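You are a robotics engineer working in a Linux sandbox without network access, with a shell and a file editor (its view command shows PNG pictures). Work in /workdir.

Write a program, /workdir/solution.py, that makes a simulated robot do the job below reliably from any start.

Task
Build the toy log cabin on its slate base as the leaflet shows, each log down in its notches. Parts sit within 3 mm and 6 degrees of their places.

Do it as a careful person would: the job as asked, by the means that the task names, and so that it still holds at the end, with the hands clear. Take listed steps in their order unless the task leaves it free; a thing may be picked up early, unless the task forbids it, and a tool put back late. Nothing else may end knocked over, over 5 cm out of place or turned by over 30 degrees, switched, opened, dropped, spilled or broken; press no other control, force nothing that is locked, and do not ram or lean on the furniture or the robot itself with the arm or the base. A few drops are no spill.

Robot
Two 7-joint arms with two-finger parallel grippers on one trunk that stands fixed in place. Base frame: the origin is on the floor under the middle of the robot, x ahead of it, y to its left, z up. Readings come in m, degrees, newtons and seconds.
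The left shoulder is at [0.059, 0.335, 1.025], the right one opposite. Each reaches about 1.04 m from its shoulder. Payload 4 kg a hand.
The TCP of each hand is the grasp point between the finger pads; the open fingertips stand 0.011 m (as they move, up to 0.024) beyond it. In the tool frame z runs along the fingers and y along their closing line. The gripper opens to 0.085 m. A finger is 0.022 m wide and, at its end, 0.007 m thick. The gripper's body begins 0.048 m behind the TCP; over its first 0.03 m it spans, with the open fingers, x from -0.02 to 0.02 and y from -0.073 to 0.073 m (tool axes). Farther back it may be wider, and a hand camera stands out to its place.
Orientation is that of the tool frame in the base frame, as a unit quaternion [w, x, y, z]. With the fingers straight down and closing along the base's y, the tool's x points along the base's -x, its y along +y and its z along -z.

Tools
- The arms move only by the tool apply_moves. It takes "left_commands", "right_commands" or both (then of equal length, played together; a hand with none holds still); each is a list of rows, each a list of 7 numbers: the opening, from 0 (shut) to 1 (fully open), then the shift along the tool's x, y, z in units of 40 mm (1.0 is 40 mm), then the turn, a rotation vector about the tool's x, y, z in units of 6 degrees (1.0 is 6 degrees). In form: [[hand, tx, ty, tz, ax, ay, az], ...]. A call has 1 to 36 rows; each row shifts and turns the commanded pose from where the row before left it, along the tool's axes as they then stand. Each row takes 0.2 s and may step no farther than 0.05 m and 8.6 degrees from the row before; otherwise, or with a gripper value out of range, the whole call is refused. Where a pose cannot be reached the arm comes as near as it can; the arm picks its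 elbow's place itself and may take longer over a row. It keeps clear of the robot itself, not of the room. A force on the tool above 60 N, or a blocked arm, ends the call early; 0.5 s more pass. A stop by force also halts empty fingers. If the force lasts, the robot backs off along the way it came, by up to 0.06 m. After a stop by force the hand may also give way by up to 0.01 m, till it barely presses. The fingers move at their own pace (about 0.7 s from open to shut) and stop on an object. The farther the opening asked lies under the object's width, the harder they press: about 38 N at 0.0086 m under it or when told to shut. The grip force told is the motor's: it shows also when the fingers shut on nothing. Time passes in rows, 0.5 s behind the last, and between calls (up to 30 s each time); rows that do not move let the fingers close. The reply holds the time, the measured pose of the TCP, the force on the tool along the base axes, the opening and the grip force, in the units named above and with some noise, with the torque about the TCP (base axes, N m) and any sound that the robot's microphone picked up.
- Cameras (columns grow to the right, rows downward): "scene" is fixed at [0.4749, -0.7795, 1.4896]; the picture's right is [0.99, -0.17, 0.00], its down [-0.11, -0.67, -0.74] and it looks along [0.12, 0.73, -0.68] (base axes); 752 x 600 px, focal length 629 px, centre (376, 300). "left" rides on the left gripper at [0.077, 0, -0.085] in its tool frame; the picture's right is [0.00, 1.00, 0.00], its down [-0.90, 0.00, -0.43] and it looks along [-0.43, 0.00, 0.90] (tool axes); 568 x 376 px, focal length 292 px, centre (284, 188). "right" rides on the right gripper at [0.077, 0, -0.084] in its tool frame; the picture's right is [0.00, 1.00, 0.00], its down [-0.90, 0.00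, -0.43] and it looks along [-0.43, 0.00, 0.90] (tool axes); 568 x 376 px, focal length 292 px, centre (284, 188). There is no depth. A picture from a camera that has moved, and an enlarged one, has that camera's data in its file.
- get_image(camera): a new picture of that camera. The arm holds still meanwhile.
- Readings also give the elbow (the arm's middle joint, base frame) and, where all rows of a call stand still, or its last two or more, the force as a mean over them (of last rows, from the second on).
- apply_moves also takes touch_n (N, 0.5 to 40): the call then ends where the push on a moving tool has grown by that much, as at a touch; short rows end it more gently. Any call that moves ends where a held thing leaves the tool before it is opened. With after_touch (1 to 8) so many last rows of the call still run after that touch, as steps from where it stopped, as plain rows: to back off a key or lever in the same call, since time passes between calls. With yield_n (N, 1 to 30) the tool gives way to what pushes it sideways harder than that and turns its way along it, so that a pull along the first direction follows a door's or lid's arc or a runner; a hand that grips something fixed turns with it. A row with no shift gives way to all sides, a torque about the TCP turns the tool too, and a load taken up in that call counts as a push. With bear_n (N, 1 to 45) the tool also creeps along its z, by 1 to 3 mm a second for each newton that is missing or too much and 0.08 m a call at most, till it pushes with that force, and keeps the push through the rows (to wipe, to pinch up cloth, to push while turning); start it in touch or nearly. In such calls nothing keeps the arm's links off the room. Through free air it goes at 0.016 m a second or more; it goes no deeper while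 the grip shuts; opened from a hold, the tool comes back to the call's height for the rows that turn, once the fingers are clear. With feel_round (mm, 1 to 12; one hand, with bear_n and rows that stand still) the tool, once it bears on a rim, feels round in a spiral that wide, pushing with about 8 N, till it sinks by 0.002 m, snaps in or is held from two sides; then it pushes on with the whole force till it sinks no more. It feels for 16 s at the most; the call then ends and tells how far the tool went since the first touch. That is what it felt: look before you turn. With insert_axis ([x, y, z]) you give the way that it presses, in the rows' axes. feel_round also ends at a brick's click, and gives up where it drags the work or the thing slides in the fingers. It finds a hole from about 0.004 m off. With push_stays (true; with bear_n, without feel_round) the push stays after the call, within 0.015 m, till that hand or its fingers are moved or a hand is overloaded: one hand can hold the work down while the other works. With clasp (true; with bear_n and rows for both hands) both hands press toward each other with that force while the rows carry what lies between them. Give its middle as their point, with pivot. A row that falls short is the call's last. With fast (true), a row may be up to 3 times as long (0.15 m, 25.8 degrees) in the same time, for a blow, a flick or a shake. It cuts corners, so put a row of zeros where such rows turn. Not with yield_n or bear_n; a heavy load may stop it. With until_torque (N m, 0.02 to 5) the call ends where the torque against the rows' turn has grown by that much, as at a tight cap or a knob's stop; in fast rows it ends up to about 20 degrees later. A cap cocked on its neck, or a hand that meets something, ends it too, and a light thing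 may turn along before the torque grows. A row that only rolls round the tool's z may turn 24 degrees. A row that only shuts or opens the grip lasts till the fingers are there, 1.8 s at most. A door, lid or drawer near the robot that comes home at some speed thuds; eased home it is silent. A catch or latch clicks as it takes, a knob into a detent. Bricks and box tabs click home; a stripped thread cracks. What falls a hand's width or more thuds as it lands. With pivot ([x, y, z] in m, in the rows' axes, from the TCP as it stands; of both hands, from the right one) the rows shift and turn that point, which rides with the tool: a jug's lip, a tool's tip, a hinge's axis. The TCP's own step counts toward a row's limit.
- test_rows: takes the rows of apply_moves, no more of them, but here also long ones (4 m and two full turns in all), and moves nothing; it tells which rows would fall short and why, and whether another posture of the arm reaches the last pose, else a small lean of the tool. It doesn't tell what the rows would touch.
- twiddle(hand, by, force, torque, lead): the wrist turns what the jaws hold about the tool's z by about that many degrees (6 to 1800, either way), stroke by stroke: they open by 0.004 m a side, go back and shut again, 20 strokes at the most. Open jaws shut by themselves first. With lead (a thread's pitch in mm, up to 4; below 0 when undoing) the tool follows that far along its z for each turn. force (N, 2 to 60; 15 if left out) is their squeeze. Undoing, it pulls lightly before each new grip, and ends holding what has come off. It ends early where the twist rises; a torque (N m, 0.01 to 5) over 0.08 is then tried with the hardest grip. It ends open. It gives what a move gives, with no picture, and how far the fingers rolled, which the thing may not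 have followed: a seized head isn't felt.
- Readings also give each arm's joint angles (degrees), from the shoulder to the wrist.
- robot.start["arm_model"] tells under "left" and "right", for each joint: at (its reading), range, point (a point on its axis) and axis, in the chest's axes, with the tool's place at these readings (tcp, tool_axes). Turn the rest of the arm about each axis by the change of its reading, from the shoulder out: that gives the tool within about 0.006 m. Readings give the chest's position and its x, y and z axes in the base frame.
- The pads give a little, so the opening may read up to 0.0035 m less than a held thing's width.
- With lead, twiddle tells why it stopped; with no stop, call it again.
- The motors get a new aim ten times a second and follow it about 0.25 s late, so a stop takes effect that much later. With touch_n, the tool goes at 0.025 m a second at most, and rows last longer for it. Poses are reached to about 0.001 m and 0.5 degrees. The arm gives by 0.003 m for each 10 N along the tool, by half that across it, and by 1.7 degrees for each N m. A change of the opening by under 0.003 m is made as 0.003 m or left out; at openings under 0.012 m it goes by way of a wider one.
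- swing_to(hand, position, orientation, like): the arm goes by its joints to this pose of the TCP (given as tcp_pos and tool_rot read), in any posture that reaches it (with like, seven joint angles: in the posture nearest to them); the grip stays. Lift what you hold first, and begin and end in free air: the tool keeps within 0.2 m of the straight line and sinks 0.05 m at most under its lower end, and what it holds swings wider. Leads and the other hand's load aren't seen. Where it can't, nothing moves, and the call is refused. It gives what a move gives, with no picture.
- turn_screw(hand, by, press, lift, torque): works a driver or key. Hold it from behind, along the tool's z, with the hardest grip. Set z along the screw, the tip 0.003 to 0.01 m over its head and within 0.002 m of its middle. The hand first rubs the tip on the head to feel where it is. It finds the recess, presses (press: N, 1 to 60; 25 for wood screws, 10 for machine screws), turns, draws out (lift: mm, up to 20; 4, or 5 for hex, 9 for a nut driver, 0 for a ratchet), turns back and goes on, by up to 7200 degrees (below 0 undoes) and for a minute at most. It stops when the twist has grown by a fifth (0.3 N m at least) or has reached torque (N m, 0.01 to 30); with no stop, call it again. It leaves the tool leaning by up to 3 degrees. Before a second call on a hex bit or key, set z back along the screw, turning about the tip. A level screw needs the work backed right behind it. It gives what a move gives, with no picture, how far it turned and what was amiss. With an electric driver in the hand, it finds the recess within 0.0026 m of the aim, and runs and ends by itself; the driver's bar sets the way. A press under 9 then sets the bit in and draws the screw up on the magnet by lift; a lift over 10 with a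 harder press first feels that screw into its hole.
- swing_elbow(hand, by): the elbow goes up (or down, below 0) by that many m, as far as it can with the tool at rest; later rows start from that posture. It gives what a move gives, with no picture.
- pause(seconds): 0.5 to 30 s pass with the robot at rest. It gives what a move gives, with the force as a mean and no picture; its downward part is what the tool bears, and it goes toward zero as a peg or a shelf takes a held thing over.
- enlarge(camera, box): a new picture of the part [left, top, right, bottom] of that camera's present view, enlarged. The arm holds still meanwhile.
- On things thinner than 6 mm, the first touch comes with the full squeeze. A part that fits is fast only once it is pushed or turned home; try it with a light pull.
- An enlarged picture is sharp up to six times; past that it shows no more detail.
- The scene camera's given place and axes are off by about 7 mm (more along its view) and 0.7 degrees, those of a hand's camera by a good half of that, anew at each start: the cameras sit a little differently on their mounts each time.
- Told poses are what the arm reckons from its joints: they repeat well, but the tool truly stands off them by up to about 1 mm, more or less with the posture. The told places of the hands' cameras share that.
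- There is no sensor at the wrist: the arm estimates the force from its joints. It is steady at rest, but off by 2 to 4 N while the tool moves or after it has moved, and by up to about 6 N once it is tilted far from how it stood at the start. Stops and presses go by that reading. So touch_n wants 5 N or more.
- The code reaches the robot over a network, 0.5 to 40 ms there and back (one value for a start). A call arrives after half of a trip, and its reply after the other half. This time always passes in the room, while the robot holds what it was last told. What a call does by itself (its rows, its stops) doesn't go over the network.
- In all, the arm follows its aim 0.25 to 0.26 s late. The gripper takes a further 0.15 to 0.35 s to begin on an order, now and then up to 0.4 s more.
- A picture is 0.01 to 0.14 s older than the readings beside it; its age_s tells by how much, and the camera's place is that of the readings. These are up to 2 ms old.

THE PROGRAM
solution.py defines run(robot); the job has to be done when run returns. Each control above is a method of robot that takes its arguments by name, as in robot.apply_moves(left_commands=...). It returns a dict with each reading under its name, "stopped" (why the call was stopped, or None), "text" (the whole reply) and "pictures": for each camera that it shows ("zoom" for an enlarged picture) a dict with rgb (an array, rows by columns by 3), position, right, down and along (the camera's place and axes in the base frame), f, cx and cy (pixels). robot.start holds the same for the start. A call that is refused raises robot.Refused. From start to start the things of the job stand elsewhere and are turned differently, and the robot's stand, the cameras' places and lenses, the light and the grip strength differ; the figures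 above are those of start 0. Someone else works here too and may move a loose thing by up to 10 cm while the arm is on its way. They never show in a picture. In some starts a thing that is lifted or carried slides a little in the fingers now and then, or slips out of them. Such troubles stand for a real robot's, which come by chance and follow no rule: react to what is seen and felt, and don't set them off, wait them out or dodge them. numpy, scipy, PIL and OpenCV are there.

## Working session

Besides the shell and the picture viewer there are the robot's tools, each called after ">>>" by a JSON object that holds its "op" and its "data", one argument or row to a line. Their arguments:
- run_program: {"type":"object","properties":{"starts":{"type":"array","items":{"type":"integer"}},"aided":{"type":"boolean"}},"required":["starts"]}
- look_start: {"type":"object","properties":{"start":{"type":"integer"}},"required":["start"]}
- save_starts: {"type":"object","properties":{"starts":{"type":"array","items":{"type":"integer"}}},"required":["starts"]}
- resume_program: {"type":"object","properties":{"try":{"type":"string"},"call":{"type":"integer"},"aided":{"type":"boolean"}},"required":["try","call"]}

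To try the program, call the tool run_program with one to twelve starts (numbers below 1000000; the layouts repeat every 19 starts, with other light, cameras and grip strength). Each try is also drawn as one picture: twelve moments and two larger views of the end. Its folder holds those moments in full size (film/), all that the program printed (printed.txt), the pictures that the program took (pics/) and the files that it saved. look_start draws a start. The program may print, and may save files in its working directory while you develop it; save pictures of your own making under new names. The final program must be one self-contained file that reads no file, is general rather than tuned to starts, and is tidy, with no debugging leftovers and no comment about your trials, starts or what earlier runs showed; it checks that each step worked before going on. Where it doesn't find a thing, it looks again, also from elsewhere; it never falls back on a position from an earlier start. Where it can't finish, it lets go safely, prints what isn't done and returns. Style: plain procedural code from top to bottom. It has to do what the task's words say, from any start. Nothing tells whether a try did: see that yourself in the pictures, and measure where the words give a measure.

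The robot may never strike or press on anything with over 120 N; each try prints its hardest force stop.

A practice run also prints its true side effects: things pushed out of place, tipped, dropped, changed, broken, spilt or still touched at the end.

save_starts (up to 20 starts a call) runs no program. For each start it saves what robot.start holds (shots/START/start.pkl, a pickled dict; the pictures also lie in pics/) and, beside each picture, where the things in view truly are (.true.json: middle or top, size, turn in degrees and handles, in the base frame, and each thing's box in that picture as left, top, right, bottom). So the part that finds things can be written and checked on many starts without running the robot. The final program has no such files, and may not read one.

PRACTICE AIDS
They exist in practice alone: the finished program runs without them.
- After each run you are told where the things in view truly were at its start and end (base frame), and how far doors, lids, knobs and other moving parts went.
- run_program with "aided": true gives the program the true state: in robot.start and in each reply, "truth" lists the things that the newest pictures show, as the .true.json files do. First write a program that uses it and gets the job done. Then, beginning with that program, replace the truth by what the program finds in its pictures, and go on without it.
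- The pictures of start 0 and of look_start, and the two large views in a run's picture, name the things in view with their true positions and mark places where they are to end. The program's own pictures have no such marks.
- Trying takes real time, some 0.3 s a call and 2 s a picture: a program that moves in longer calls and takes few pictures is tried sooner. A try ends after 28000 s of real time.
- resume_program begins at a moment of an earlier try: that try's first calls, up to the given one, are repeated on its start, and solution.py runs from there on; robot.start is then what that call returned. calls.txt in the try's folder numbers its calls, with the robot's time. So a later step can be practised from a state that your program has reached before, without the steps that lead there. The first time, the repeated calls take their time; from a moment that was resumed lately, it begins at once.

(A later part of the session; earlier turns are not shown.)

```bash
cd /workdir && cat dev/brief.sh; cat build.sh; cat dev/drop.sh; cat dev/z_dev.py
```

```text
#!/bin/bash
# brief.sh run: only the unusual notes
python3 - "$@" <<'P'
import sys,re
for run in sys.argv[1:]:
    print('==',run)
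    plan='';shown=False;last=None
    for l in open('runs/%s/notes.txt'%run):
        l=l.rstrip(); w=l.split()
        if len(w)<2 or w[1].startswith('~'): continue
        tag=w[1]; odd=False
        if tag=='PLAN':
            name=re.match(r'\s*\d+ PLAN ([a-z ]+)',l).group(1).replace(' left ',' L ',0)
            plan=' '.join(w[:7]); shown=False
            if '[' not in l: odd=True
        if tag in('stopped','LOST','SOUND','blocked','END','AMISS','MOVED','STRAY','UNTWIST','SKIP','FINAL','AGAIN','NO','ASIDE'): odd=True
        if tag=='survey' : odd=int(w[0])>90
        if tag=='pre': odd=float(w[2])<0.75
        if tag=='load':
            g=[float(x) for x in re.search(r'grip \[(.*?)\]',l).group(1).split()]
            odd=int(w[2])>1 or float(w[3])<0.7 or float(w[4])<0.7 or max(map(abs,g[:3]))>6 or max(map(abs,g[3:]))>5
        if tag=='seat':
            g=[float(x) for x in re.search(r'\[(.*?)\]',l).group(1).split()]
            odd=sum(x*x for x in g[:3])**.5>2
        if tag=='confirm': odd=float(w[2])<0.7
        if odd:
            if not shown and tag!='PLAN' and tag not in('survey','END'): print(plan); shown=True
            print('   ',l[:150])
P
#!/bin/bash
cd /workdir
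if [ "$1" = final ]; then
  cat src/[a-z]_*.py | grep -v -E '^\s*note\(|# note$' > solution.py
else
  cat src/[a-z]_*.py dev/z_dev.py > solution.py
fi
python3 -c "compile(open('solution.py').read(),'solution.py','exec')" && wc -l solution.py
#!/bin/bash
# drop.sh seed most chances
cd /workdir; ./build.sh; (echo "SEED, MOST, CHANCE = $1, $2, $3"; cat dev/x_drop.py) >> solution.py


import pickle, time
from PIL import Image
np.set_printoptions(suppress=True, linewidth=200)
NOTES = {'n': 0, 'file': None, 'job': None, 'truth': None, 'calls': 0}
def fmt(v): return '[' + ' '.join('%.1f' % x for x in np.r_[v[:3] * 1000, np.degrees(v[3:])]) + ']'
def pack(view): return {k: (np.round(v).astype(np.uint8) if k == 'rgb' else v) for k, v in view.items() if k not in ('tones', 'colours')}
def sketch(view, bodies, k=1.5):
    im = cv2.resize((255 * (view['rgb'] / 255) ** 0.7).astype(np.uint8), None, fx=k, fy=k, interpolation=cv2.INTER_CUBIC)
    m = scan(outline(view, bodies, bodies + view['riders']), 3)
    for a, o in zip(m['at'], (m['peak'] * (np.abs(m['peak_at']) < 1.2)).max(1, initial=0) > 0.3):
        cv2.circle(im, tuple(int(v) for v in ((a + 0.5) * k - 0.5) * 16), 14, (0, 255, 0) if o else (255, 0, 255), -1, cv2.LINE_AA, 4)
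    return im
def note(tag, *values, view=None, views=None, job=None, quiet=False, extra_body=None):
    NOTES['job'] = job or NOTES['job']
    if NOTES['file'] is None: NOTES['file'] = open('notes.txt', 'w')
    t = NOTES['job']['reply']['t'] if NOTES['job'] else 0
    if tag in ('STATE', 'STRAY') and time.process_time() > 500: raise TimeoutError
    extra = ''
    strip = lambda b: {k: v for k, v in b.items() if k != 'shape'}
    if tag == 'STATE':
        extra = 'call %d' % NOTES['calls']; quiet = True
        pickle.dump({k: v for k, v in job.items() if k not in ('robot', 'reply')}, open('state%04d.pkl' % NOTES['calls'], 'wb'))
    if view is not None or views is not None:
        NOTES['n'] += 1; extra = '#%d' % NOTES['n']
        bodies = standing(job) + ([extra_body] if extra_body else [])
        im = sketch(view, bodies) if views is None else np.vstack([np.hstack([sketch(v, bodies, 1.3) for v in row]) for row in (views[-4:-2], views[-2:])])
        Image.fromarray(im).save('v%03d.jpg' % NOTES['n'], quality=88)
        pickle.dump(dict(view=view and pack(view), views=views and [pack(v) for v in views], floor=job['floor'], cabin=[strip(b) for b in job['cabin']], loose=[strip(b) for b in job['loose']], leaflet=[strip(b) for b in job['leaflet']], truth=NOTES['truth']), open('v%03d.pkl' % NOTES['n'], 'wb'))
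    print('%4.0f' % t, ('~' if quiet else '') + tag, *values, extra, file=NOTES['file'], flush=True)
_run = run
class Spy:
    def __init__(self, robot): self._r = robot
    def __getattr__(self, k):
        v = getattr(self._r, k)
        if k in ('start', 'Refused'): return v
        def call(*a, **kw):
            NOTES['calls'] += 1
            r = v(*a, **kw)
            for h in ('left', 'right'):
                j = r.get(h + '_joint angles')
                if j and h + '_commands' in kw and (abs(j[4]) > 75 or abs(j[6]) > 160): note('wrist', h, j, quiet=True)
            if r.get('truth') and r.get('pictures'): NOTES['truth'] = r['truth']
            if 'sound' in r['text'] or 'hear' in r['text']: note('SOUND', [l for l in r['text'].split('\n') if 'sound' in l or 'hear' in l])
            return r
        return call
def last_look(robot):
    job = NOTES['job']
    if not job or not job['cabin'] or not NOTES['truth']: return
    base = where_is(job['cabin'][0]); pic = robot.get_image(camera='scene')['pictures']['scene']
    truth = list(NOTES['truth'])
    sl = [t for t in truth if t['name'] == 'slate base']
    view = make_view(pic, [link(camera_pose(pic))])
    for slot in job['slots'][-2:]:
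        u, v = pixels(view, moved(inv(camera_pose(pic)), (base @ slot['T'])[:3, 3]))
        robot.enlarge(camera='scene', box=[int(u - 5), int(v - 14), int(u + 5), int(v - 4)])
        truth += NOTES['truth']
    if sl: base = shifted(base, sl[0]['centre'] - moved(base, np.array([0.015, 0, -0.002])))
    out = []
    for slot in job['slots']:
        goal = base @ slot['T']; pts = SHAPES[slot['kind']]['points']; mid = moved(goal, (pts.min(0) + pts.max(0)) / 2)
        c = [t for t in truth if t['name'].startswith(slot['kind']) and np.linalg.norm(t['centre'] - mid) < 0.012]
        p = slot['part']
        note('final', slot['name'], 'seen', p and fmt(offset(slot['T'], p['chain'][1]['T'] @ inv(p['place']) @ slot['T'])), 'true', c and ((np.array(c[0]['centre']) - mid) @ goal[:3, :3] * 1e3).round(1), c and (c[0]['yaw'], c[0]['tilt']), quiet=True)
def run(robot):
    spy = Spy(robot)
    try: _run(spy)
    except TimeoutError: note('AMISS', 'dev abort')
    last_look(spy)
    note('END', 'cpu %.0f' % time.process_time())
```

```bash
cd /workdir && cat src/a_geom.py src/b_vision.py
```

```text
"""Builds the toy log cabin on its slate base, course by course as the leaflet shows.

Parts are found by colour and then measured by fitting their solid models to the edges in the hand
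cameras' pictures. Every part is measured again in the hand just above its place, set down by touch and
checked by eye. Lengths are in metres and angles in degrees unless a name says otherwise.
"""
import functools
import itertools

import cv2
import numpy as np
from scipy.ndimage import binary_opening, gaussian_filter, label
from scipy.spatial import ConvexHull
from scipy.spatial.transform import Rotation

MM = 0.001


# ---------------------------------------------------------------- poses

def pose(x=0.0, y=0.0, z=0.0, yaw=0.0, pitch=0.0, roll=0.0):
    T = np.eye(4)
    T[:3, :3] = Rotation.from_euler('ZYX', [yaw, pitch, roll], degrees=True).as_matrix()
    T[:3, 3] = x, y, z
    return T


def nudge(step):
    """The pose for a shift and a rotation vector (radians)."""
    T = np.eye(4)
    T[:3, :3] = Rotation.from_rotvec(step[3:]).as_matrix()
    T[:3, 3] = step[:3]
    return T


def offset(A, B):
    """B as seen from A: a shift and a rotation vector (radians)."""
    D = inv(A) @ B
    return np.r_[D[:3, 3], Rotation.from_matrix(D[:3, :3]).as_rotvec()]


def inv(T):
    out = np.eye(4)
    out[:3, :3] = T[:3, :3].T
    out[:3, 3] = -T[:3, :3].T @ T[:3, 3]
    return out


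def moved(T, points):
    return points @ T[:3, :3].T + T[:3, 3]


def shifted(T, by):
    out = T.copy()
    out[:3, 3] += by
    return out


def heading(T):
    return np.degrees(np.arctan2(T[1, 0], T[0, 0]))


def close(A, B, distance, angle):
    change = offset(A, B)
    return np.linalg.norm(change[:3]) < distance and np.degrees(np.linalg.norm(change[3:])) < angle


def spread(x, y, z, about_x, about_y, about_z):
    """How far a pose may be off, from millimetres and degrees."""
    return np.r_[np.array([x, y, z]) * MM, np.radians([about_x, about_y, about_z])]


# ---------------------------------------------------------------- solid models (given in millimetres)

def solid(points, paint):
    points = np.array(points, float) * MM
    planes = []
    for plane in ConvexHull(points).equations:
        if not any(plane[:3] @ other[:3] > 1 - 1e-8 for other in planes):
            planes.append(plane)
    return {'points': points, 'planes': np.array(planes), 'paint': paint}


def block(xs, ys, zs, paint):
    return solid(list(itertools.product(xs, ys, zs)), paint)


def shape(solids, spacing=3.5 * MM):
    """A thing made of convex solids, with points along its edges."""
    rows = []
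    for piece in solids:
        points, planes = piece['points'], piece['planes']
        on = np.abs(points @ planes[:, :3].T + planes[:, 3]) < 1e-7
        for i, j in itertools.combinations(range(len(planes)), 2):
            ends = points[on[:, i] & on[:, j]]
            if len(ends) < 2 or piece['paint'] == 'blind':
                continue
            a = ends[np.argmax(np.linalg.norm(ends - ends[0], axis=1))]
            b = ends[np.argmax(np.linalg.norm(ends - a, axis=1))]
            length = np.linalg.norm(b - a)
            count = max(1, int(length / spacing))
            for t in (np.arange(count) + 0.5) / count:
                rows.append(np.r_[a + t * (b - a), (b - a) / length, planes[i, :3], planes[j, :3]])
    return {'solids': solids, 'edges': np.array(rows).reshape(-1, 12),
            'points': np.vstack([piece['points'] for piece in solids])}


def distances(points, solids):
    """How far each point lies outside these solids; below zero inside."""
    return np.min([(points @ piece['planes'][:, :3].T + piece['planes'][:, 3]).max(1) for piece in solids], axis=0)


LOG_RADIUS, LOG_HEIGHT, NOTCH = 13.6, 24.0, 28.0
WALL_X, WALL_Y = 65.0, 45.0
SLATE, RIDGE, SLOPE = 16.0, 57.0, 28.0


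def log_solids(length, notches, x=0.0, across=False, lowest=-LOG_HEIGHT / 2):
    def section(top):
        limit = np.arcsin(top / LOG_RADIUS)
        angles = np.linspace(-limit, limit, 8 if top > LOG_HEIGHT / 3 else 4)
        return [(side * LOG_RADIUS * np.cos(a), max(lowest, LOG_RADIUS * np.sin(a))) for a in angles for side in (-1, 1)]

    cuts = [-length / 2] + [n + side * NOTCH / 2 for n in notches for side in (-1, 1)] + [length / 2]
    solids = []
    for k in range(len(cuts) - 1):
        outline = section(LOG_HEIGHT / 4 if k % 2 else LOG_HEIGHT / 2)
        solids.append(solid([(x + w, c, z) if across else (c, w, z) for c in cuts[k:k + 2] for w, z in outline], 'log'))
    return solids


def base_solids():
    """The origin is on top of the slate under the cabin's middle; x points to the chimney, y to the back."""
    solids = [block((-114.5, 144.5), (-94.5, 94.5), (-SLATE, 0), 'slate'), block((126, 131), (-26, 26), (0, 7), 'stone')]
    for side in (-1, 1):
        solids.append(block((80, 131), (side * 26, side * 31), (0, 7), 'stone'))
        solids += log_solids(154, (-WALL_Y, WALL_Y), side * WALL_X, True, 0.0)
    return solids


def gable_solids():
    def plank(outline):
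        return solid([(x, y, z) for x, z in outline for y in (-13.2, 13.2)], 'gable')

    c, s = np.cos(np.radians(SLOPE)), np.sin(np.radians(SLOPE))
    solids = [plank([(0, RIDGE)] + list(itertools.product((-77, 77), (6, RIDGE - 77 * s / c)))),
              plank(itertools.product((-31, 31), (0, 6))), block((-8, 8), (-13.4, 13.4), (20, 38), 'black')]
    for side in (-1, 1):
        solids.append(plank(itertools.product((side * 59, side * 77), (0, 6))))
        solids.append(plank([(side * (a * c + h * s), RIDGE - a * s + h * c) for a in (80, 87.5) for h in (0, 6)]))
    return solids


def roof_solids():
    ribs = [block((-33.4, 33.4), (y - 6, y + 6), (4, 15.5), 'roof') for y in (-70, 0, 70)]
    return [block((-39.5, 39.5), (-88, 88), (0, 4), 'roof')] + ribs


def chimney_solids():
    return [block((-22.3, 22.3), (-25, 25), (0, 50), 'stone'), block((-3.2, 22.3), (-15, 15), (50, 142), 'stone'),
            block((2, 17), (-9, 9), (142, 142.2), 'black')]


def leaflet_solids():
    """The sheet leans back on its stand. The origin is the middle of its lower edge."""
    return [solid([(x, y, z) for x, z in ((-3, 0), (150, 265), (190, 0)) for y in (-215, 215)], 'blind')]


SHAPES = {'base': shape(base_solids()), 'gable': shape(gable_solids()), 'roof': shape(roof_solids()),
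          'chimney': shape(chimney_solids()), 'leaflet': shape(leaflet_solids()), 'stub log': shape(log_solids(64, (0,))),
          'long log': shape(log_solids(194, (-WALL_X, WALL_X))), 'short log': shape(log_solids(154, (-WALL_Y, WALL_Y)))}


def likenesses(kind):
    """The turns that leave a part looking the same."""
    yaws, rolls = (0,) if kind == 'chimney' else (0, 180), (0, 180) if 'log' in kind else (0,)
    return [pose(yaw=yaw, roll=roll) for yaw in yaws for roll in rolls]


FULL_OPENING = 0.085


def fingertip(opening):
    """How far the fingertips stand beyond the TCP: they swing forward as they close."""
    return np.sqrt(0.057 ** 2 - (opening / 2 - 0.0057) ** 2) - 0.0327


def finger_shape(opening):
    """The pads with their plates; the knuckles behind them only hide things."""
    tip, half = fingertip(opening) / MM, opening / 2 / MM
    outline = [(side * x, tip + z) for side in (-1, 1) for x, z in ((10.9, -37.3), (10.9, -4), (9.7, -1.2), (6.9, 0))]
    solids = []
    for side in (-1, 1):
        for depths, paint in (((0.15, 1.65), 'pad'), ((1.65, 6.9), 'plate')):
            solids.append(solid([(x, side * (half + y), z) for x, z in outline for y in depths], paint))
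        solids.append(block((-6, 6), (side * (half + 7), side * (half + 13)), (tip - 40, tip - 11), 'blind'))
        knuckle = ((half + 1, tip - 39), (half + 32, tip - 42), (5, -75), (50, -85))
        solids.append(solid([(x, side * y, z) for x in (-19, 19) for y, z in knuckle], 'blind'))
    return shape(solids, 2 * MM)


@functools.cache
def hand_points(opening):
    """Points all over the fingers, the gripper's body, its camera and the wrist, in the tool's frame."""
    tip, half = fingertip(opening) / MM, opening / 2 / MM
    boxes = [((-22, 22), (-48, 48), (-95, -70)), ((-42, 42), (-42, 42), (-250, -90)), ((62, 98), (-15, 15), (-114, -76)),
             ((40, 85), (-45, 45), (-190, -125)), ((-60, -38), (-14, 14), (-135, -86))]
    boxes += [((-20, 20), (side * half, side * (half + 31)), (-75, tip - 40)) for side in (-1, 1)]
    fingers = finger_shape(opening)
    points = [fingers['points'], fingers['edges'][::2, :3]]
    for box in boxes:
        grid = np.stack(np.meshgrid(*[np.linspace(a, b, int(abs(b - a) / 16) + 2) for a, b in box]), -1).reshape(-1, 3)
        points.append(grid[((grid == grid.min(0)) | (grid == grid.max(0))).any(1)] * MM)
    return np.vstack(points)


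# ---------------------------------------------------------------- fitting models to pictures
#
# A link is one adjustable pose. A body is a shape at the end of a chain of links, and a view is a picture
# taken from the end of such a chain.

def link(T):
    return {'T': T.copy()}


def whole(chain):
    T = np.eye(4)
    for part in chain:
        T = T @ part['T']
    return T


def make_body(kind, T):
    return {'kind': kind, 'shape': SHAPES[kind], 'chain': [link(T)]}


def where_is(body):
    return whole(body['chain'])


def without(bodies, body):
    return [other for other in bodies if other is not body]


def gap(points, bodies, enough=0.03):
    """The least distance from these points to the bodies, up to a limit."""
    least = enough
    for body in bodies:
        local, corners = moved(inv(where_is(body)), points), body['shape']['points']
        near = local[((local > corners.min(0) - least) & (local < corners.max(0) + least)).all(1)]
        if len(near):
            least = min(least, distances(near, body['shape']['solids']).min())
        if least <= 0:
            break
    return least


def camera_pose(picture):
    T = np.eye(4)
    T[:3, :3] = Rotation.from_matrix(np.c_[picture['right'], picture['down'], picture['along']]).as_matrix()
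    T[:3, 3] = picture['position']
    return T


def make_view(picture, chain, riders=()):
    """The tones are brightness, red against green and yellow against blue. Riders are the hand and its load."""
    rgb = cv2.GaussianBlur(np.asarray(picture['rgb'], np.float32), (0, 0), 0.6)
    r, g, b = rgb.transpose(2, 0, 1)
    return {'rgb': rgb, 'tones': np.dstack([(r + g + b) / 3, r - g, (r + g) / 2 - b]).astype(np.float32), 'chain': chain,
            'f': picture['f'], 'centre': np.array([picture['cx'], picture['cy']]) - 0.5,
            'size': np.array(rgb.shape[1::-1]), 'riders': list(riders)}


def pixels(view, seen):
    return view['centre'] + view['f'] * seen[..., :2] / np.maximum(seen[..., 2:], 0.01)


def tones_at(view, where):
    flat = where.reshape(-1, 2).astype(np.float32)
    grid = np.resize(flat, (-(-len(flat) // 1024) * 1024, 2)).reshape(-1, 1024, 2)
    values = cv2.remap(view['tones'], grid, None, cv2.INTER_LINEAR, borderMode=cv2.BORDER_REPLICATE)
    return values.reshape(-1, 3)[:len(flat)].reshape(*where.shape[:-1], 3)


def cast(view, bodies, where):
    """What the models put at these pixels: depth, surface normal, paint and the body's number."""
    rays = np.c_[(where - view['centre']) / view['f'], np.ones(len(where))]
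    depth, normal = np.full(len(rays), 9.0), np.zeros((len(rays), 3))
    paint, owner = np.full(len(rays), 'table', 'U6'), np.full(len(rays), -1)
    to_camera = inv(whole(view['chain']))
    for number, body in enumerate(bodies):
        T = to_camera @ whole(body['chain'])
        eye = inv(T)[:3, 3]
        for piece in body['shape']['solids']:
            corners = pixels(view, moved(T, piece['points']))
            near = np.flatnonzero(((where >= corners.min(0)) & (where <= corners.max(0))).all(1))
            if not len(near):
                continue
            normals = piece['planes'][:, :3] @ T[:3, :3].T
            rate = rays[near] @ normals.T
            reach = -(piece['planes'][:, :3] @ eye + piece['planes'][:, 3]) / np.where(np.abs(rate) < 1e-12, 1e-12, rate)
            enters = np.where(rate < 0, reach, -9.0)
            first = enters.max(1)
            hit = (first <= np.where(rate < 0, 9.0, reach).min(1)) & (first > 0) & (first < depth[near])
            near = near[hit]
            depth[near], normal[near] = first[hit], normals[enters[hit].argmax(1)]
            paint[near], owner[near] = piece['paint'], number
    return depth, normal, paint, owner


def outline(view, bodies, wanted):
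    """The points on the wanted bodies' edges that should show as edges in this view."""
    bodies = bodies + view['riders']
    to_camera = inv(whole(view['chain']))
    rows = [np.zeros((0, 10))]
    for number, body in enumerate(bodies):
        if not any(body is other for other in wanted):
            continue
        T, edges = to_camera @ whole(body['chain']), body['shape']['edges']
        seen = moved(T, edges[:, :3])
        faces = [(edges[:, k:k + 3] @ T[:3, :3].T * seen).sum(1) < 0 for k in (6, 9)]
        sharp = (edges[:, 6:9] * edges[:, 9:12]).sum(1) < 0.75
        at = pixels(view, seen)
        keep = ((faces[0] != faces[1]) | (faces[0] & sharp)) & (seen[:, 2] > 0.03)
        keep &= ((at > 3) & (at < view['size'] - 4)).all(1)
        along = pixels(view, seen + 1e-4 * edges[:, 3:6] @ T[:3, :3].T) - at
        length = np.linalg.norm(along, axis=1)
        keep &= length > 0.25e-4 * view['f'] / np.maximum(seen[:, 2], 1e-3)
        across = np.c_[-along[:, 1], along[:, 0]] / np.maximum(length, 1e-9)[:, None]
        rows.append(np.c_[np.full(len(at), number), edges[:, :3], at, across, seen[:, 2], np.zeros(len(at))][keep])
    rows = np.vstack(rows)
    at, across = rows[:, 4:6], rows[:, 6:8]
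    hits = cast(view, bodies, np.vstack([at, at + 1.3 * across, at - 1.3 * across, at + 4 * across, at - 4 * across]))
    depth, normal, paint, _ = [part.reshape(5, len(at), *part.shape[1:]) for part in hits]
    rows[:, 9] = paint[1] != paint[2]
    differs = (paint[1] != paint[2]) | ((normal[1] * normal[2]).sum(1) < 0.75) | (np.abs(depth[1] - depth[2]) > 5 * MM)
    hidden = (depth[0] < rows[:, 8] - 0.4 * MM) | ((paint == 'blind') & (depth < rows[:, 8])).any(0)
    rows = rows[differs & ~hidden]
    return {'view': view, 'bodies': bodies, 'owner': rows[:, 0].astype(int), 'local': rows[:, 1:4], 'at': rows[:, 4:6],
            'across': rows[:, 6:8], 'coloured': rows[:, 9] > 0}


def scan(marks, reach):
    """Adds how strong an edge the picture has across each mark, every half pixel, and the strongest peaks."""
    steps = np.arange(-reach - 1, reach + 1.01, 0.5)
    across = marks['across'][:, None, None]
    along = across[..., ::-1] * [1, -1]
    where = marks['at'][:, None, None] + steps[None, :, None, None] * across + np.arange(-2, 3)[None, None, :, None] * along
    tones = tones_at(marks['view'], where).mean(2) if len(where) else np.zeros((0, len(steps), 3))
    weights = np.where(marks['coloured'][:, None, None], [0.7, 2.0, 1.4], [1.0, 1.0, 0.7])
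    strength = np.linalg.norm((tones[:, 2:] - tones[:, :-2]) * weights, axis=2)
    left, middle, right = strength[:, :-2], strength[:, 1:-1], strength[:, 2:]
    contrast = middle / (tones[:, 2:-2, 0] + 15)
    peaks = np.where((middle > left) & (middle >= right), contrast, 0.0)
    place = steps[2:-2] + 0.25 * np.clip((right - left) / np.maximum(2 * middle - left - right, 1e-9), -1, 1)
    best = np.argsort(-peaks, axis=1)[:, :5]
    marks.update(steps=steps[2:-2], strength=clearness(contrast), peak_at=np.take_along_axis(place, best, 1),
                 peak=clearness(np.take_along_axis(peaks, best, 1)))
    return marks


def clearness(strength):
    return strength ** 2 / (strength ** 2 + 0.09 ** 2)


def slopes(marks, links):
    """Where the marks now lie along their scan lines, and how that changes with each link."""
    view = marks['view']
    camera = whole(view['chain'])
    world = np.zeros((len(marks['at']), 3))
    numbers = np.unique(marks['owner'])
    for number in numbers:
        mine = marks['owner'] == number
        world[mine] = moved(whole(marks['bodies'][number]['chain']), marks['local'][mine])
    seen = moved(inv(camera), world)
    now = ((pixels(view, seen) - marks['at']) * marks['across']).sum(1)
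    pull = np.c_[marks['across'], -(marks['across'] * seen[:, :2]).sum(1) / seen[:, 2]] * (view['f'] / seen[:, 2:])
    pull = pull @ camera[:3, :3].T
    J = np.zeros((len(world), 6 * len(links)))
    chains = [(view['chain'], np.ones(len(world), bool), -1)]
    chains += [(marks['bodies'][number]['chain'], marks['owner'] == number, 1) for number in numbers]
    for chain, mine, sign in chains:
        for depth, part in enumerate(chain):
            for k in [k for k, other in enumerate(links) if other is part]:
                T = whole(chain[:depth + 1])
                J[mine, 6 * k:6 * k + 3] += sign * pull[mine] @ T[:3, :3]
                J[mine, 6 * k + 3:6 * k + 6] += sign * np.cross(world[mine] - T[:3, 3], pull[mine]) @ T[:3, :3]
    return now, J


def fit(views, bodies, wanted, free, reaches=(6, 3)):
    """Adjusts the free links, given as (link, expected pose, spread), till the models' edges meet the pictures'.

    Returns the spread that is left for each link."""
    links = [item[0] for item in free]
    stiffness = 1 / np.maximum(np.concatenate([item[2] for item in free]), 1e-7) ** 2
    H = np.diag(stiffness)
    for reach in reaches:
        scans = [scan(outline(view, bodies, wanted), reach) for view in views]
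        for width in np.geomspace(reach / 2, 0.7, 6):
            H = np.diag(stiffness)
            g = -stiffness * np.concatenate([offset(expected, part['T']) for part, expected, _ in free])
            for marks in scans:
                now, J = slopes(marks, links)
                miss = marks['peak_at'] - now[:, None]
                share = marks['peak'] ** 2 * np.exp(-0.5 * (miss / width) ** 2)
                share /= share.sum(1, keepdims=True) + 0.15
                H += (J.T * share.sum(1)) @ J / 1.5 ** 2
                g += J.T @ (share * miss).sum(1) / 1.5 ** 2
            step = np.linalg.solve(H, g)
            for k, part in enumerate(links):
                part['T'] = part['T'] @ nudge(step[6 * k:6 * k + 6])
    return np.sqrt(np.diag(np.linalg.inv(H))).reshape(-1, 6)


def support(views, bodies, *wanted):
    """The share of the wanted bodies' edges that the pictures confirm, and the number of points looked at."""
    found = []
    for view in views:
        marks = scan(outline(view, bodies, wanted), 3)
        found.extend((marks['peak'] * (np.abs(marks['peak_at']) < 1.2)).max(1, initial=0) > 0.3)
    return (float(np.mean(found)) if found else 0.0), len(found)
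```

```bash
cd /workdir && cat src/c_motion.py src/d_find.py
```

```text
# ---------------------------------------------------------------- moving the arms
#
# A bearing describes the tool by its place, the lean of its fingers from straight down (toward x and y) and
# its spin, which is zero with the camera on the far side.

DOWN = pose(roll=180)


def tool_pose(b):
    return nudge(np.r_[b[:3], np.radians([b[4], -b[3], 0])]) @ pose(yaw=b[5]) @ DOWN


def bearing(hand, T):
    """The spin is counted the way round that the wrist can turn."""
    z = T[:3, 2]
    flat = np.hypot(z[0], z[1])
    lean = z[:2] / max(flat, 1e-9) * np.degrees(np.arctan2(flat, -z[2]))
    spin = -heading(inv(tool_pose([0, 0, 0, *lean, 0])) @ T)
    return np.r_[T[:3, 3], lean, hand['side'] * ((hand['side'] * spin + 215) % 360 - 215)]


def reading(job, hand):
    w, x, y, z = job['reply'][hand['name'] + '_tool_rot']
    return nudge(np.r_[job['reply'][hand['name'] + '_tcp_pos'], Rotation.from_quat([x, y, z, w]).as_rotvec()])


def width(job, hand):
    return job['reply'][hand['name'] + '_gripper_width']


def holding(job, hand):
    return abs(width(job, hand) - hand['size']) < 4.5 * MM


def make_hand(job, name):
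    start, model = job['reply'], job['reply']['arm_model'][name]
    joints, chest = np.array(model['point']), np.array(start['chest axes'])
    hand = {'name': name, 'side': 1 if name == 'left' else -1, 'opening': FULL_OPENING, 'load': None,
            'shoulder': start['chest position'] + joints[1] @ chest, 'wrist': np.linalg.norm(joints[5] - model['tcp']),
            'upper arm': np.linalg.norm(joints[3] - joints[1]), 'forearm': np.linalg.norm(joints[5] - joints[3])}
    hand['aim'] = reading(job, hand)
    hand['told'] = inv(hand['aim']) @ camera_pose(start['pictures'][name])
    hand['mount'] = link(hand['told'])
    return hand


def strain(hand, T):
    """How awkward this pose of the tool is for the arm: 0 if it is easy, infinite if it is out of reach."""
    upper, fore = hand['upper arm'], hand['forearm']
    reach = T[:3, 3] - hand['wrist'] * T[:3, 2] - hand['shoulder']
    length = np.linalg.norm(reach)
    spare = upper + fore - length
    if spare < 6 * MM or length < 0.3 or T[2, 2] > -0.45:
        return np.inf
    out = reach / length
    down = out * out[2] - [0, 0, 1]
    cosine = (fore ** 2 + length ** 2 - upper ** 2) / (2 * fore * length)
    forearm = out * cosine + down / np.linalg.norm(down) * np.sqrt(1 - cosine ** 2)
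    bend = np.degrees(np.arccos(forearm @ T[:3, 2])) * np.sign((T[:3, 2] - forearm) @ (down - out) + 0.3)
    spin = hand['side'] * bearing(hand, T)[5]
    if bend > 105 or not -165 < spin < 130:
        return np.inf
    excess = [3.5 * (1 - spare / 0.035), (0.38 - length) / 0.04, min(1.2 * (1 - bend / 25), 1.5), abs(spin + 15) / 50 - 2,
              -hand['side'] * T[1, 3] / 0.12]
    return float((np.maximum(excess, 0) ** 2).sum())


def between(hand, A, B, step, turn=8.0):
    """Evenly spaced poses from A (left out) to B."""
    a, b = bearing(hand, A), bearing(hand, B)
    change = b - a
    count = max(np.linalg.norm(change[:3]) / step, (np.linalg.norm(change[3:5]) + abs(change[5])) / turn)
    count = max(1, int(np.ceil(count - 1e-6)))
    return [tool_pose(a + change * (k + 1) / count) for k in range(count)]


def nearest_along(path, T):
    """The pose on this path that is nearest to T."""
    weights, options = np.array([1, 1, 1, 0.1, 0.1, 0.1]), [(np.inf, T)]
    for A, B in zip(path, path[1:]):
        row, there = offset(A, B) * weights, offset(A, T) * weights
        share = np.clip(row @ there / max(row @ row, 1e-12), 0, 1)
        options.append((np.linalg.norm(there - share * row), A @ nudge(share * offset(A, B))))
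    return min(options, key=lambda option: option[0])[1]


def follow(job, hand, goals, step=0.04, still=0, **options):
    """Takes the tool through these poses. Returns why it was stopped, or None.

    Rows count from the commanded pose, which is kept as the hand's aim."""
    path = [hand['aim']]
    for goal in goals:
        path += between(hand, path[-1], goal, step)
    path += path[-1:] * still
    for first in range(0, len(path) - 1, 36):
        stretch = path[first:first + 37]
        changes = np.array([offset(A, B) for A, B in zip(stretch, stretch[1:])])
        rows = np.c_[np.full(len(changes), hand['opening'] / FULL_OPENING), changes[:, :3] / 0.04, np.degrees(changes[:, 3:]) / 6]
        job['reply'] = job['robot'].apply_moves(**{hand['name'] + '_commands': rows.tolist()}, **options)
        hand['aim'] = stretch[-1]
        if job['reply']['stopped']:
            note('stopped', job['reply']['stopped'], quiet='as was asked' in job['reply']['stopped'])
            hand['aim'] = nearest_along(stretch, reading(job, hand))
            break
    return job['reply']['stopped']


def reach_for(job, hand, goals, step=0.04, within=3 * MM):
    """A move through free air that ends at rest, and is made good if it ends off the goal."""
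    for _ in range(3):
        if follow(job, hand, goals, step, still=2):
            job['knocks'] += not hand['load'] or holding(job, hand)
            return False
        now, goal = reading(job, hand), goals[-1]
        miss = now[:3, 3] - goal[:3, 3]
        if close(goal, now, within, 1.2):
            hand['aim'] = shifted(goal, miss / 2)
            return True
        note('short', fmt(offset(goal, now)), job['reply'][hand['name'] + '_joint angles'], quiet=close(goal, now, 3 * MM, 1.2))
        hand['aim'], goals = shifted(goal, miss * 0.8) if close(goal, now, 15 * MM, 1.2) else now, [goal]
        if not close(goal, now, 15 * MM, 4):
            break
    return close(goal, now, 3 * MM, 1.2)


def feel_for(job, hand, goal, force):
    """A slow, straight move that ends at a touch. Tells how much of the way is left."""
    way = goal[:3, 3] - hand['aim'][:3, 3]
    follow(job, hand, [goal], 5 * MM, touch_n=force)
    return (goal[:3, 3] - reading(job, hand)[:3, 3]) @ way / np.linalg.norm(way)


def parking(hand):
    return tool_pose([0.47, hand['side'] * 0.42, 1.03, 15, 0, 0])


def untwist(job, hand):
    """A wrist that has flipped over soon meets its stops, so the arm rises and swings back into its usual posture."""
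    joints = job['reply'][hand['name'] + '_joint angles']
    if abs(joints[4]) < 100 or joints[5] > 0:
        return False
    note('UNTWIST', joints, bearing(hand, hand['aim']).round(2))
    (x, _, z), goal = hand['aim'][:3, 3], parking(hand)
    follow(job, hand, [shifted(hand['aim'], [0, 0, 0.05]), shifted(hand['aim'], [min(0, 0.62 - x), 0, max(0.05, 1.03 - z)])])
    job['reply'] = job['robot'].swing_to(hand=hand['name'], position=goal[:3, 3].tolist(), like=[0, 10, 0, 100, 0, 55, 20],
                                         orientation=np.roll(Rotation.from_matrix(goal[:3, :3]).as_quat(), 1).tolist())
    hand['aim'] = reading(job, hand)
    return True


def low_route(job, hand, goal, margin=15 * MM):
    """A way to the goal that keeps as low as the things on the table allow, and no farther out than at either end."""
    points = hand_points(round(max(width(job, hand), hand['opening']), 3))
    if hand['load']:
        points = np.vstack([moved(hand['grip']['T'], hand['load']['shape']['edges'][::3, :3]), points])
    path = [hand['aim']] + between(hand, hand['aim'], goal, 13 * MM, 2.6)
    farthest = np.array([(moved(T, points) @ [1, 0, -0.4] + 0.4 * T[2, 3]).max() for T in path])
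    limit = np.maximum(np.linspace(farthest[0], farthest[-1], len(path)), job['free out to'])
    path = [shifted(T, [min(0, allowed - x), 0, 0]) for T, allowed, x in zip(path, limit, farthest)]
    heights = []
    for T in path:
        cloud = moved(T, points)
        lift = max(0, job['floor'] + LOG_HEIGHT * MM + 8 * MM - cloud[:, 2].min())
        while gap(cloud + [0, 0, lift], standing(job), margin) < margin:
            lift += 6 * MM
        heights.append(T[2, 3] + lift)
    heights = np.array([max(heights[max(0, k - 3):k + 4]) for k in range(len(path))])
    heights = np.minimum(np.maximum.accumulate(heights), np.maximum.accumulate(heights[::-1])[::-1])
    path = [shifted(T, [0, 0, z - T[2, 3]]) for T, z in zip(path, heights)]
    rise = between(hand, hand['aim'], path[0], 20 * MM) + [path[0]]
    return rise + path[3:-1:3] + [path[-1]] + between(hand, path[-1], goal, 20 * MM)


def travel(job, hand, goal):
    """Takes the hand to the goal over the things on the table, and tells whether it got there."""
    arrived = reach_for(job, hand, low_route(job, hand, goal), 0.045)
    if untwist(job, hand):
        return reach_for(job, hand, low_route(job, hand, goal), 0.045)
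    return arrived


def standing(job):
    return job['cabin'] + job['loose'] + job['leaflet']


def set_fingers(job, hand, opening):
    hand['opening'] = min(opening, FULL_OPENING)
    return follow(job, hand, [], still=4)


def take_view(job, hand):
    """A picture from the hand's camera, which also shows the fingers and what they hold."""
    picture = job['robot'].get_image(camera=hand['name'])['pictures'][hand['name']]
    tool = link(camera_pose(picture) @ inv(hand['told']))
    riders = [{'shape': finger_shape(width(job, hand)), 'chain': [tool]}]
    if hand['load']:
        riders.append({'shape': hand['load']['shape'], 'chain': [tool, hand['grip']]})
    return dict(make_view(picture, [tool, hand['mount']], riders), told=tool['T'].copy(), reading=reading(job, hand))


def arm_error(view):
    """Takes a pose as the fitted view shows it into the arm's own reckoning, which is slightly off."""
    return view['reading'] @ inv(view['chain'][0]['T'])


def viewpoint(hand, target, distance, lean=(25, 0), spin=0.0):
    """The tool's pose from which its camera looks at the target."""
    T = tool_pose([0, 0, 0, *lean, spin])
    return shifted(T, target - (T @ hand['told'] @ pose(z=distance))[:3, 3])


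# ---------------------------------------------------------------- finding things on the table

PLAIN, PALE, WOOD, RED, GREY, HIDDEN = range(6)
COLOUR_OF = {'log': WOOD, 'gable': WOOD, 'roof': RED, 'stone': GREY, 'slate': GREY}
CELL = 2 * MM
GRID_X, GRID_Y = np.arange(0.44, 1.0, CELL), np.arange(-0.66, 0.66, CELL)
MOUNT_LEEWAY = spread(3, 3, 7, 0.4, 0.4, 0.4)
LEVELS = np.array([2, 12, 22, 40, 90, 130]) * MM


def sort_colours(view, known=()):
    """Sorts the pixels by how their hue differs from the commonest, which is the table's. Known things are left out."""
    r, g, b = np.log(cv2.GaussianBlur(view['rgb'], (0, 0), 1.0) + 8).transpose(2, 0, 1)
    red, yellow = r - g, g - b
    colours = np.full(red.shape, PLAIN, np.uint8)
    rows = view['size'][1] * 2 // 3
    counts, reds, yellows = np.histogram2d(red[:rows].ravel(), yellow[:rows].ravel(), 100, [[-1, 1], [-1, 1]])
    counts = cv2.GaussianBlur(counts, (0, 0), 1.5) * (reds[:-1, None] < yellows[None, :-1] - 0.12)
    i, j = np.unravel_index(counts.argmax(), counts.shape)
    red, yellow = red - reds[i] - 0.01, yellow - yellows[j] - 0.01
    colours[red > 0.06] = PALE
    colours[(yellow < -0.04) & (red - yellow > 0.11)] = GREY
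    colours[(red > 0.17) & (yellow > 0.0)] = WOOD
    colours[(red > 0.5) & (yellow < 0.11 * red)] = RED
    to_camera = inv(whole(view['chain']))
    for body in [*known, *view['riders']]:
        for piece in body['shape']['solids']:
            cover = np.zeros(colours.shape, np.uint8)
            corners = pixels(view, moved(to_camera @ where_is(body), piece['points']))
            cv2.fillConvexPoly(cover, cv2.convexHull(corners.round().astype(np.int32)), 1)
            if piece['paint'] in COLOUR_OF:
                cover &= (colours == COLOUR_OF[piece['paint']]) | (colours == PALE)
            else:
                cover = cv2.dilate(cover, np.ones((15, 15), np.uint8))
            colours[cover > 0] = HIDDEN
    view['colours'] = colours


def colours_at(views, z, stride=1):
    """The colour that each view shows at each cell of a level grid at this height."""
    x, y = np.meshgrid(GRID_X[::stride], GRID_Y[::stride])
    points = np.dstack([x, y, np.full(x.shape, z)])
    seen = []
    for view in views:
        at = pixels(view, moved(inv(whole(view['chain'])), points)).astype(np.float32)
        seen.append(cv2.remap(view['colours'], at, None, cv2.INTER_NEAREST, borderValue=HIDDEN))
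    return np.array(seen)


def table_height(views):
    """The views agree best on where wood is at the height of the logs' middles."""
    heights, agreement = np.arange(0.6, 0.9, 4 * MM), []
    for z in heights:
        seen = colours_at(views, z, 3)
        wood, looks = (seen == WOOD).sum(0), (seen != HIDDEN).sum(0)
        agreement.append((wood * (wood - 1)).sum() / max(1, (wood * (looks - 1)).sum()))
    return heights[np.argmax(agreement)] - LOG_HEIGHT / 2 * MM


def evidence(views, floor):
    """For each level and colour, a map from 1 (all views show it there) to -1 (it is not there)."""
    maps = {}
    for level in LEVELS:
        seen = colours_at(views, floor + level)
        looks = (seen != HIDDEN).sum(0)
        for colour in (WOOD, RED, GREY):
            maps[level, colour] = np.maximum((3 * (seen == colour).sum(0) - 2 * looks) / np.maximum(looks, 1), -1).astype(np.float32)
    return maps


def resting(kind, T=np.eye(4)):
    """The pose in which a part turned like this rests on a level floor, its middle over the origin."""
    points = moved(T, SHAPES[kind]['points'])
    low, high = points.min(0), points.max(0)
    return shifted(T, -np.r_[(low + high)[:2] / 2, low[2]])


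def likely_poses(maps, floor, kind, count):
    """Slides the part's level sections over the maps at every heading and returns the best poses."""
    rest = resting(kind)
    radius = np.linalg.norm(moved(rest, SHAPES[kind]['points'])[:, :2], axis=1).max()
    half = int(radius / CELL) + 6
    x, y = np.meshgrid(*[np.arange(-half, half + 1) * CELL] * 2)
    stencils, total = {}, 0
    for level, colour in maps:
        solids = [piece for piece in SHAPES[kind]['solids'] if COLOUR_OF.get(piece['paint']) == colour]
        points = moved(inv(rest), np.c_[x.ravel(), y.ravel(), np.full(x.size, level)])
        inside = (distances(points, solids) < 0.1 * MM).reshape(x.shape).astype(np.float32) if solids else 0 * x
        if inside.any():
            ring = cv2.dilate(inside, np.ones((9, 9))) - cv2.dilate(inside, np.ones((3, 3)))
            stencils[level, colour] = inside - 0.5 * ring * inside.sum() / ring.sum()
            total += 1.5 * inside.sum()
    turn = 360 if kind in ('base', 'chimney') else 180
    yaws = np.linspace(0, turn, int(np.radians(turn) * radius / (8 * MM)) + 1, endpoint=False)
    best, best_yaw = np.full((len(GRID_Y), len(GRID_X)), -9.0), np.zeros((len(GRID_Y), len(GRID_X)))
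    for yaw in yaws:
        warp = cv2.getRotationMatrix2D((half, half), -yaw, 1)
        score = sum(cv2.filter2D(maps[key], -1, cv2.warpAffine(stencil, warp, x.shape)) for key, stencil in stencils.items())
        best_yaw[score > best], best = yaw, np.maximum(best, score)
    rows, columns = np.nonzero((best == cv2.dilate(best, np.ones((11, 11)))) & (best > 0.3 * total))
    order = np.argsort(-best[rows, columns])[:count]
    return [pose(GRID_X[j], GRID_Y[i], floor, best_yaw[i, j]) @ rest for i, j in zip(rows[order], columns[order])]


def showing(views, body, most=3):
    """The views that show the body nearest to their middles."""
    def off_centre(view):
        seen = moved(inv(whole(view['chain'])) @ where_is(body), body['shape']['points'].mean(0))
        return np.abs((pixels(view, seen) - view['centre'] * [1, 0.7]) / view['centre'] / [1, 0.7]).max()

    return [view for view in sorted(views, key=off_centre)[:most] if off_centre(view) < 1.2]


def slide_to_fit(views, others, body, reaches, leeway=spread(8, 8, 1.5, 0, 0, 8)):
    """Fits a body that lies about as it is thought to. Returns how well the pictures confirm it."""
    fit(views, others + [body], [body], [(body['chain'][0], where_is(body), leeway)], reaches)
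    return support(views, others + [body], body)[0]


def overlaps(body, others):
    points = body['shape']['edges'][:, :3]
    core = points + (points.mean(0) - points) * 0.3
    return gap(moved(where_is(body), core), others, 1 * MM) <= 0


def telling_share(kind):
    """The share of its edges that shows a part for sure. A log must show more, for it looks much the same when rolled."""
    return 0.78 if 'log' in kind else 0.65


def detect(views, maps, floor, known, kind, count, least):
    """Up to so many more things of this kind that lie flat, and whose edges the pictures confirm at least by that share."""
    found, tries = [], 0
    for T in likely_poses(maps, floor, kind, 60):
        body = make_body(kind, T)
        nearest = showing(views, body)
        if not nearest or overlaps(body, known + found):
            continue
        turns = (0, 180) if kind == 'base' else (0, 90, 180, 270) if kind == 'chimney' else (0,)
        guesses = [make_body(kind, T @ inv(resting(kind)) @ pose(yaw=turn) @ resting(kind)) for turn in turns]
        shares = [slide_to_fit(nearest, known + found, guess, (7, 4, 2)) for guess in guesses]
        body, tries = guesses[np.argmax(shares)], tries + 1
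        note('detect', kind, np.round(shares, 2), quiet=True)
        if max(shares) > least and not overlaps(body, known + found):
            found.append(body)
        if len(found) == count or tries > count + 5:
            break
    return found


def stray_poses(views, floor, kind, count):
    """The poses, of any height and turn, in which a part best covers a patch of colour that no known thing accounts for."""
    solids, corners, random = SHAPES[kind]['solids'], SHAPES[kind]['points'], np.random.default_rng(0)
    layers = [colours_at(views, floor + z * CELL, 2) for z in range(-4, 100, 2)]
    votes = np.array([2.0 * (seen == COLOUR_OF[solids[0]['paint']]).sum(0) - (seen != HIDDEN).sum(0) for seen in layers]).T
    votes[:, :, :2] = -len(views)
    origin, seeds = np.array([GRID_X[0], GRID_Y[0], floor - 4 * CELL]), np.argwhere(votes > 1)
    if not len(seeds):
        return []
    votes = gaussian_filter(np.maximum(votes, -3), 0.8)
    votes[[0, -1]] = votes[:, [0, -1]] = 0
    points = random.uniform(corners.min(0) - 16 * MM, corners.max(0) + 16 * MM, (9000, 3))
    apart = distances(points, solids)
    inside, around = points[apart < 0][:160], points[(apart > 9 * MM) & (apart < 16 * MM)][:80]
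    points, weights, middle = np.vstack([inside, around]), np.repeat([1 / 160, -0.5 / 80], [160, 80]), inside.mean(0)

    def scores(places, turns):
        cells = (places[:, None] + (points - middle) @ turns.as_matrix().transpose(0, 2, 1) - origin) / (2 * CELL)
        return votes[tuple(np.clip(cells.round().astype(int), 0, np.array(votes.shape) - 1).T)].T @ weights

    places = origin + 2 * CELL * seeds[random.integers(len(seeds), size=30000)]
    turns = Rotation.from_quat(random.normal(size=(len(places), 4)))
    best = np.argsort(-scores(places, turns))[:400]
    places, turns = places[best], turns[best].as_quat()
    score = scores(places, Rotation.from_quat(turns))
    for size in np.geomspace(1, 0.06, 150):
        trial = Rotation.from_rotvec(random.normal(0, 0.2 * size, places.shape)) * Rotation.from_quat(turns)
        spots = places + random.normal(0, 12 * MM * size, places.shape)
        gain = scores(spots, trial) - score
        places[gain > 0], turns[gain > 0], score = spots[gain > 0], trial.as_quat()[gain > 0], score + np.maximum(gain, 0)
    found = []
    for k in np.argsort(-score)[:(score > 0.5 * score.max()).sum()]:
        T = nudge(np.r_[places[k], Rotation.from_quat(turns[k]).as_rotvec()]) @ pose(*-middle)
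        if 'log' in kind:
            T = pose(*T[:3, 3], heading(T), -np.degrees(np.arcsin(T[2, 0])))
        if not any(close(T @ turn, other, 12 * MM, 15) for other in found for turn in likenesses(kind)):
            found.append(T)
    return found[:count]


def tumble_to_fit(views, others, body):
    """Fits a body that may lie any way, a log from several turns about its axis. Returns how well the pictures confirm it."""
    start, results = where_is(body), []
    for roll in range(0, 180, 30) if 'log' in body['kind'] else (0,):
        body['chain'] = [link(start @ pose(roll=roll))]
        fit(views, others + [body], [body], [(body['chain'][0], where_is(body), spread(8, 6, 6, 12, 6, 6))], (12, 7, 4, 2))
        results.append((support(views, others + [body], body)[0], body['chain']))
    share, body['chain'] = max(results, key=lambda result: result[0])
    return share


def calibrate_on_fingers(hand, views):
    """Finds how the camera sits on the hand from where the fingers show, starting from several guesses."""
    fingers, free, results = [view['riders'][0] for view in views], [(hand['mount'], hand['told'], MOUNT_LEEWAY)], []
    for shift in itertools.product((-3, 3), (-3, 3), (-9, 0, 9)):
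        hand['mount']['T'] = hand['told'] @ pose(*np.array(shift) * MM)
        fit(views, [], fingers, free, (14, 7, 3))
        results.append((sum(support([view], [], view['riders'][0])[0] for view in views), hand['mount']['T']))
    hand['mount']['T'] = max(results, key=lambda result: result[0])[1]
```

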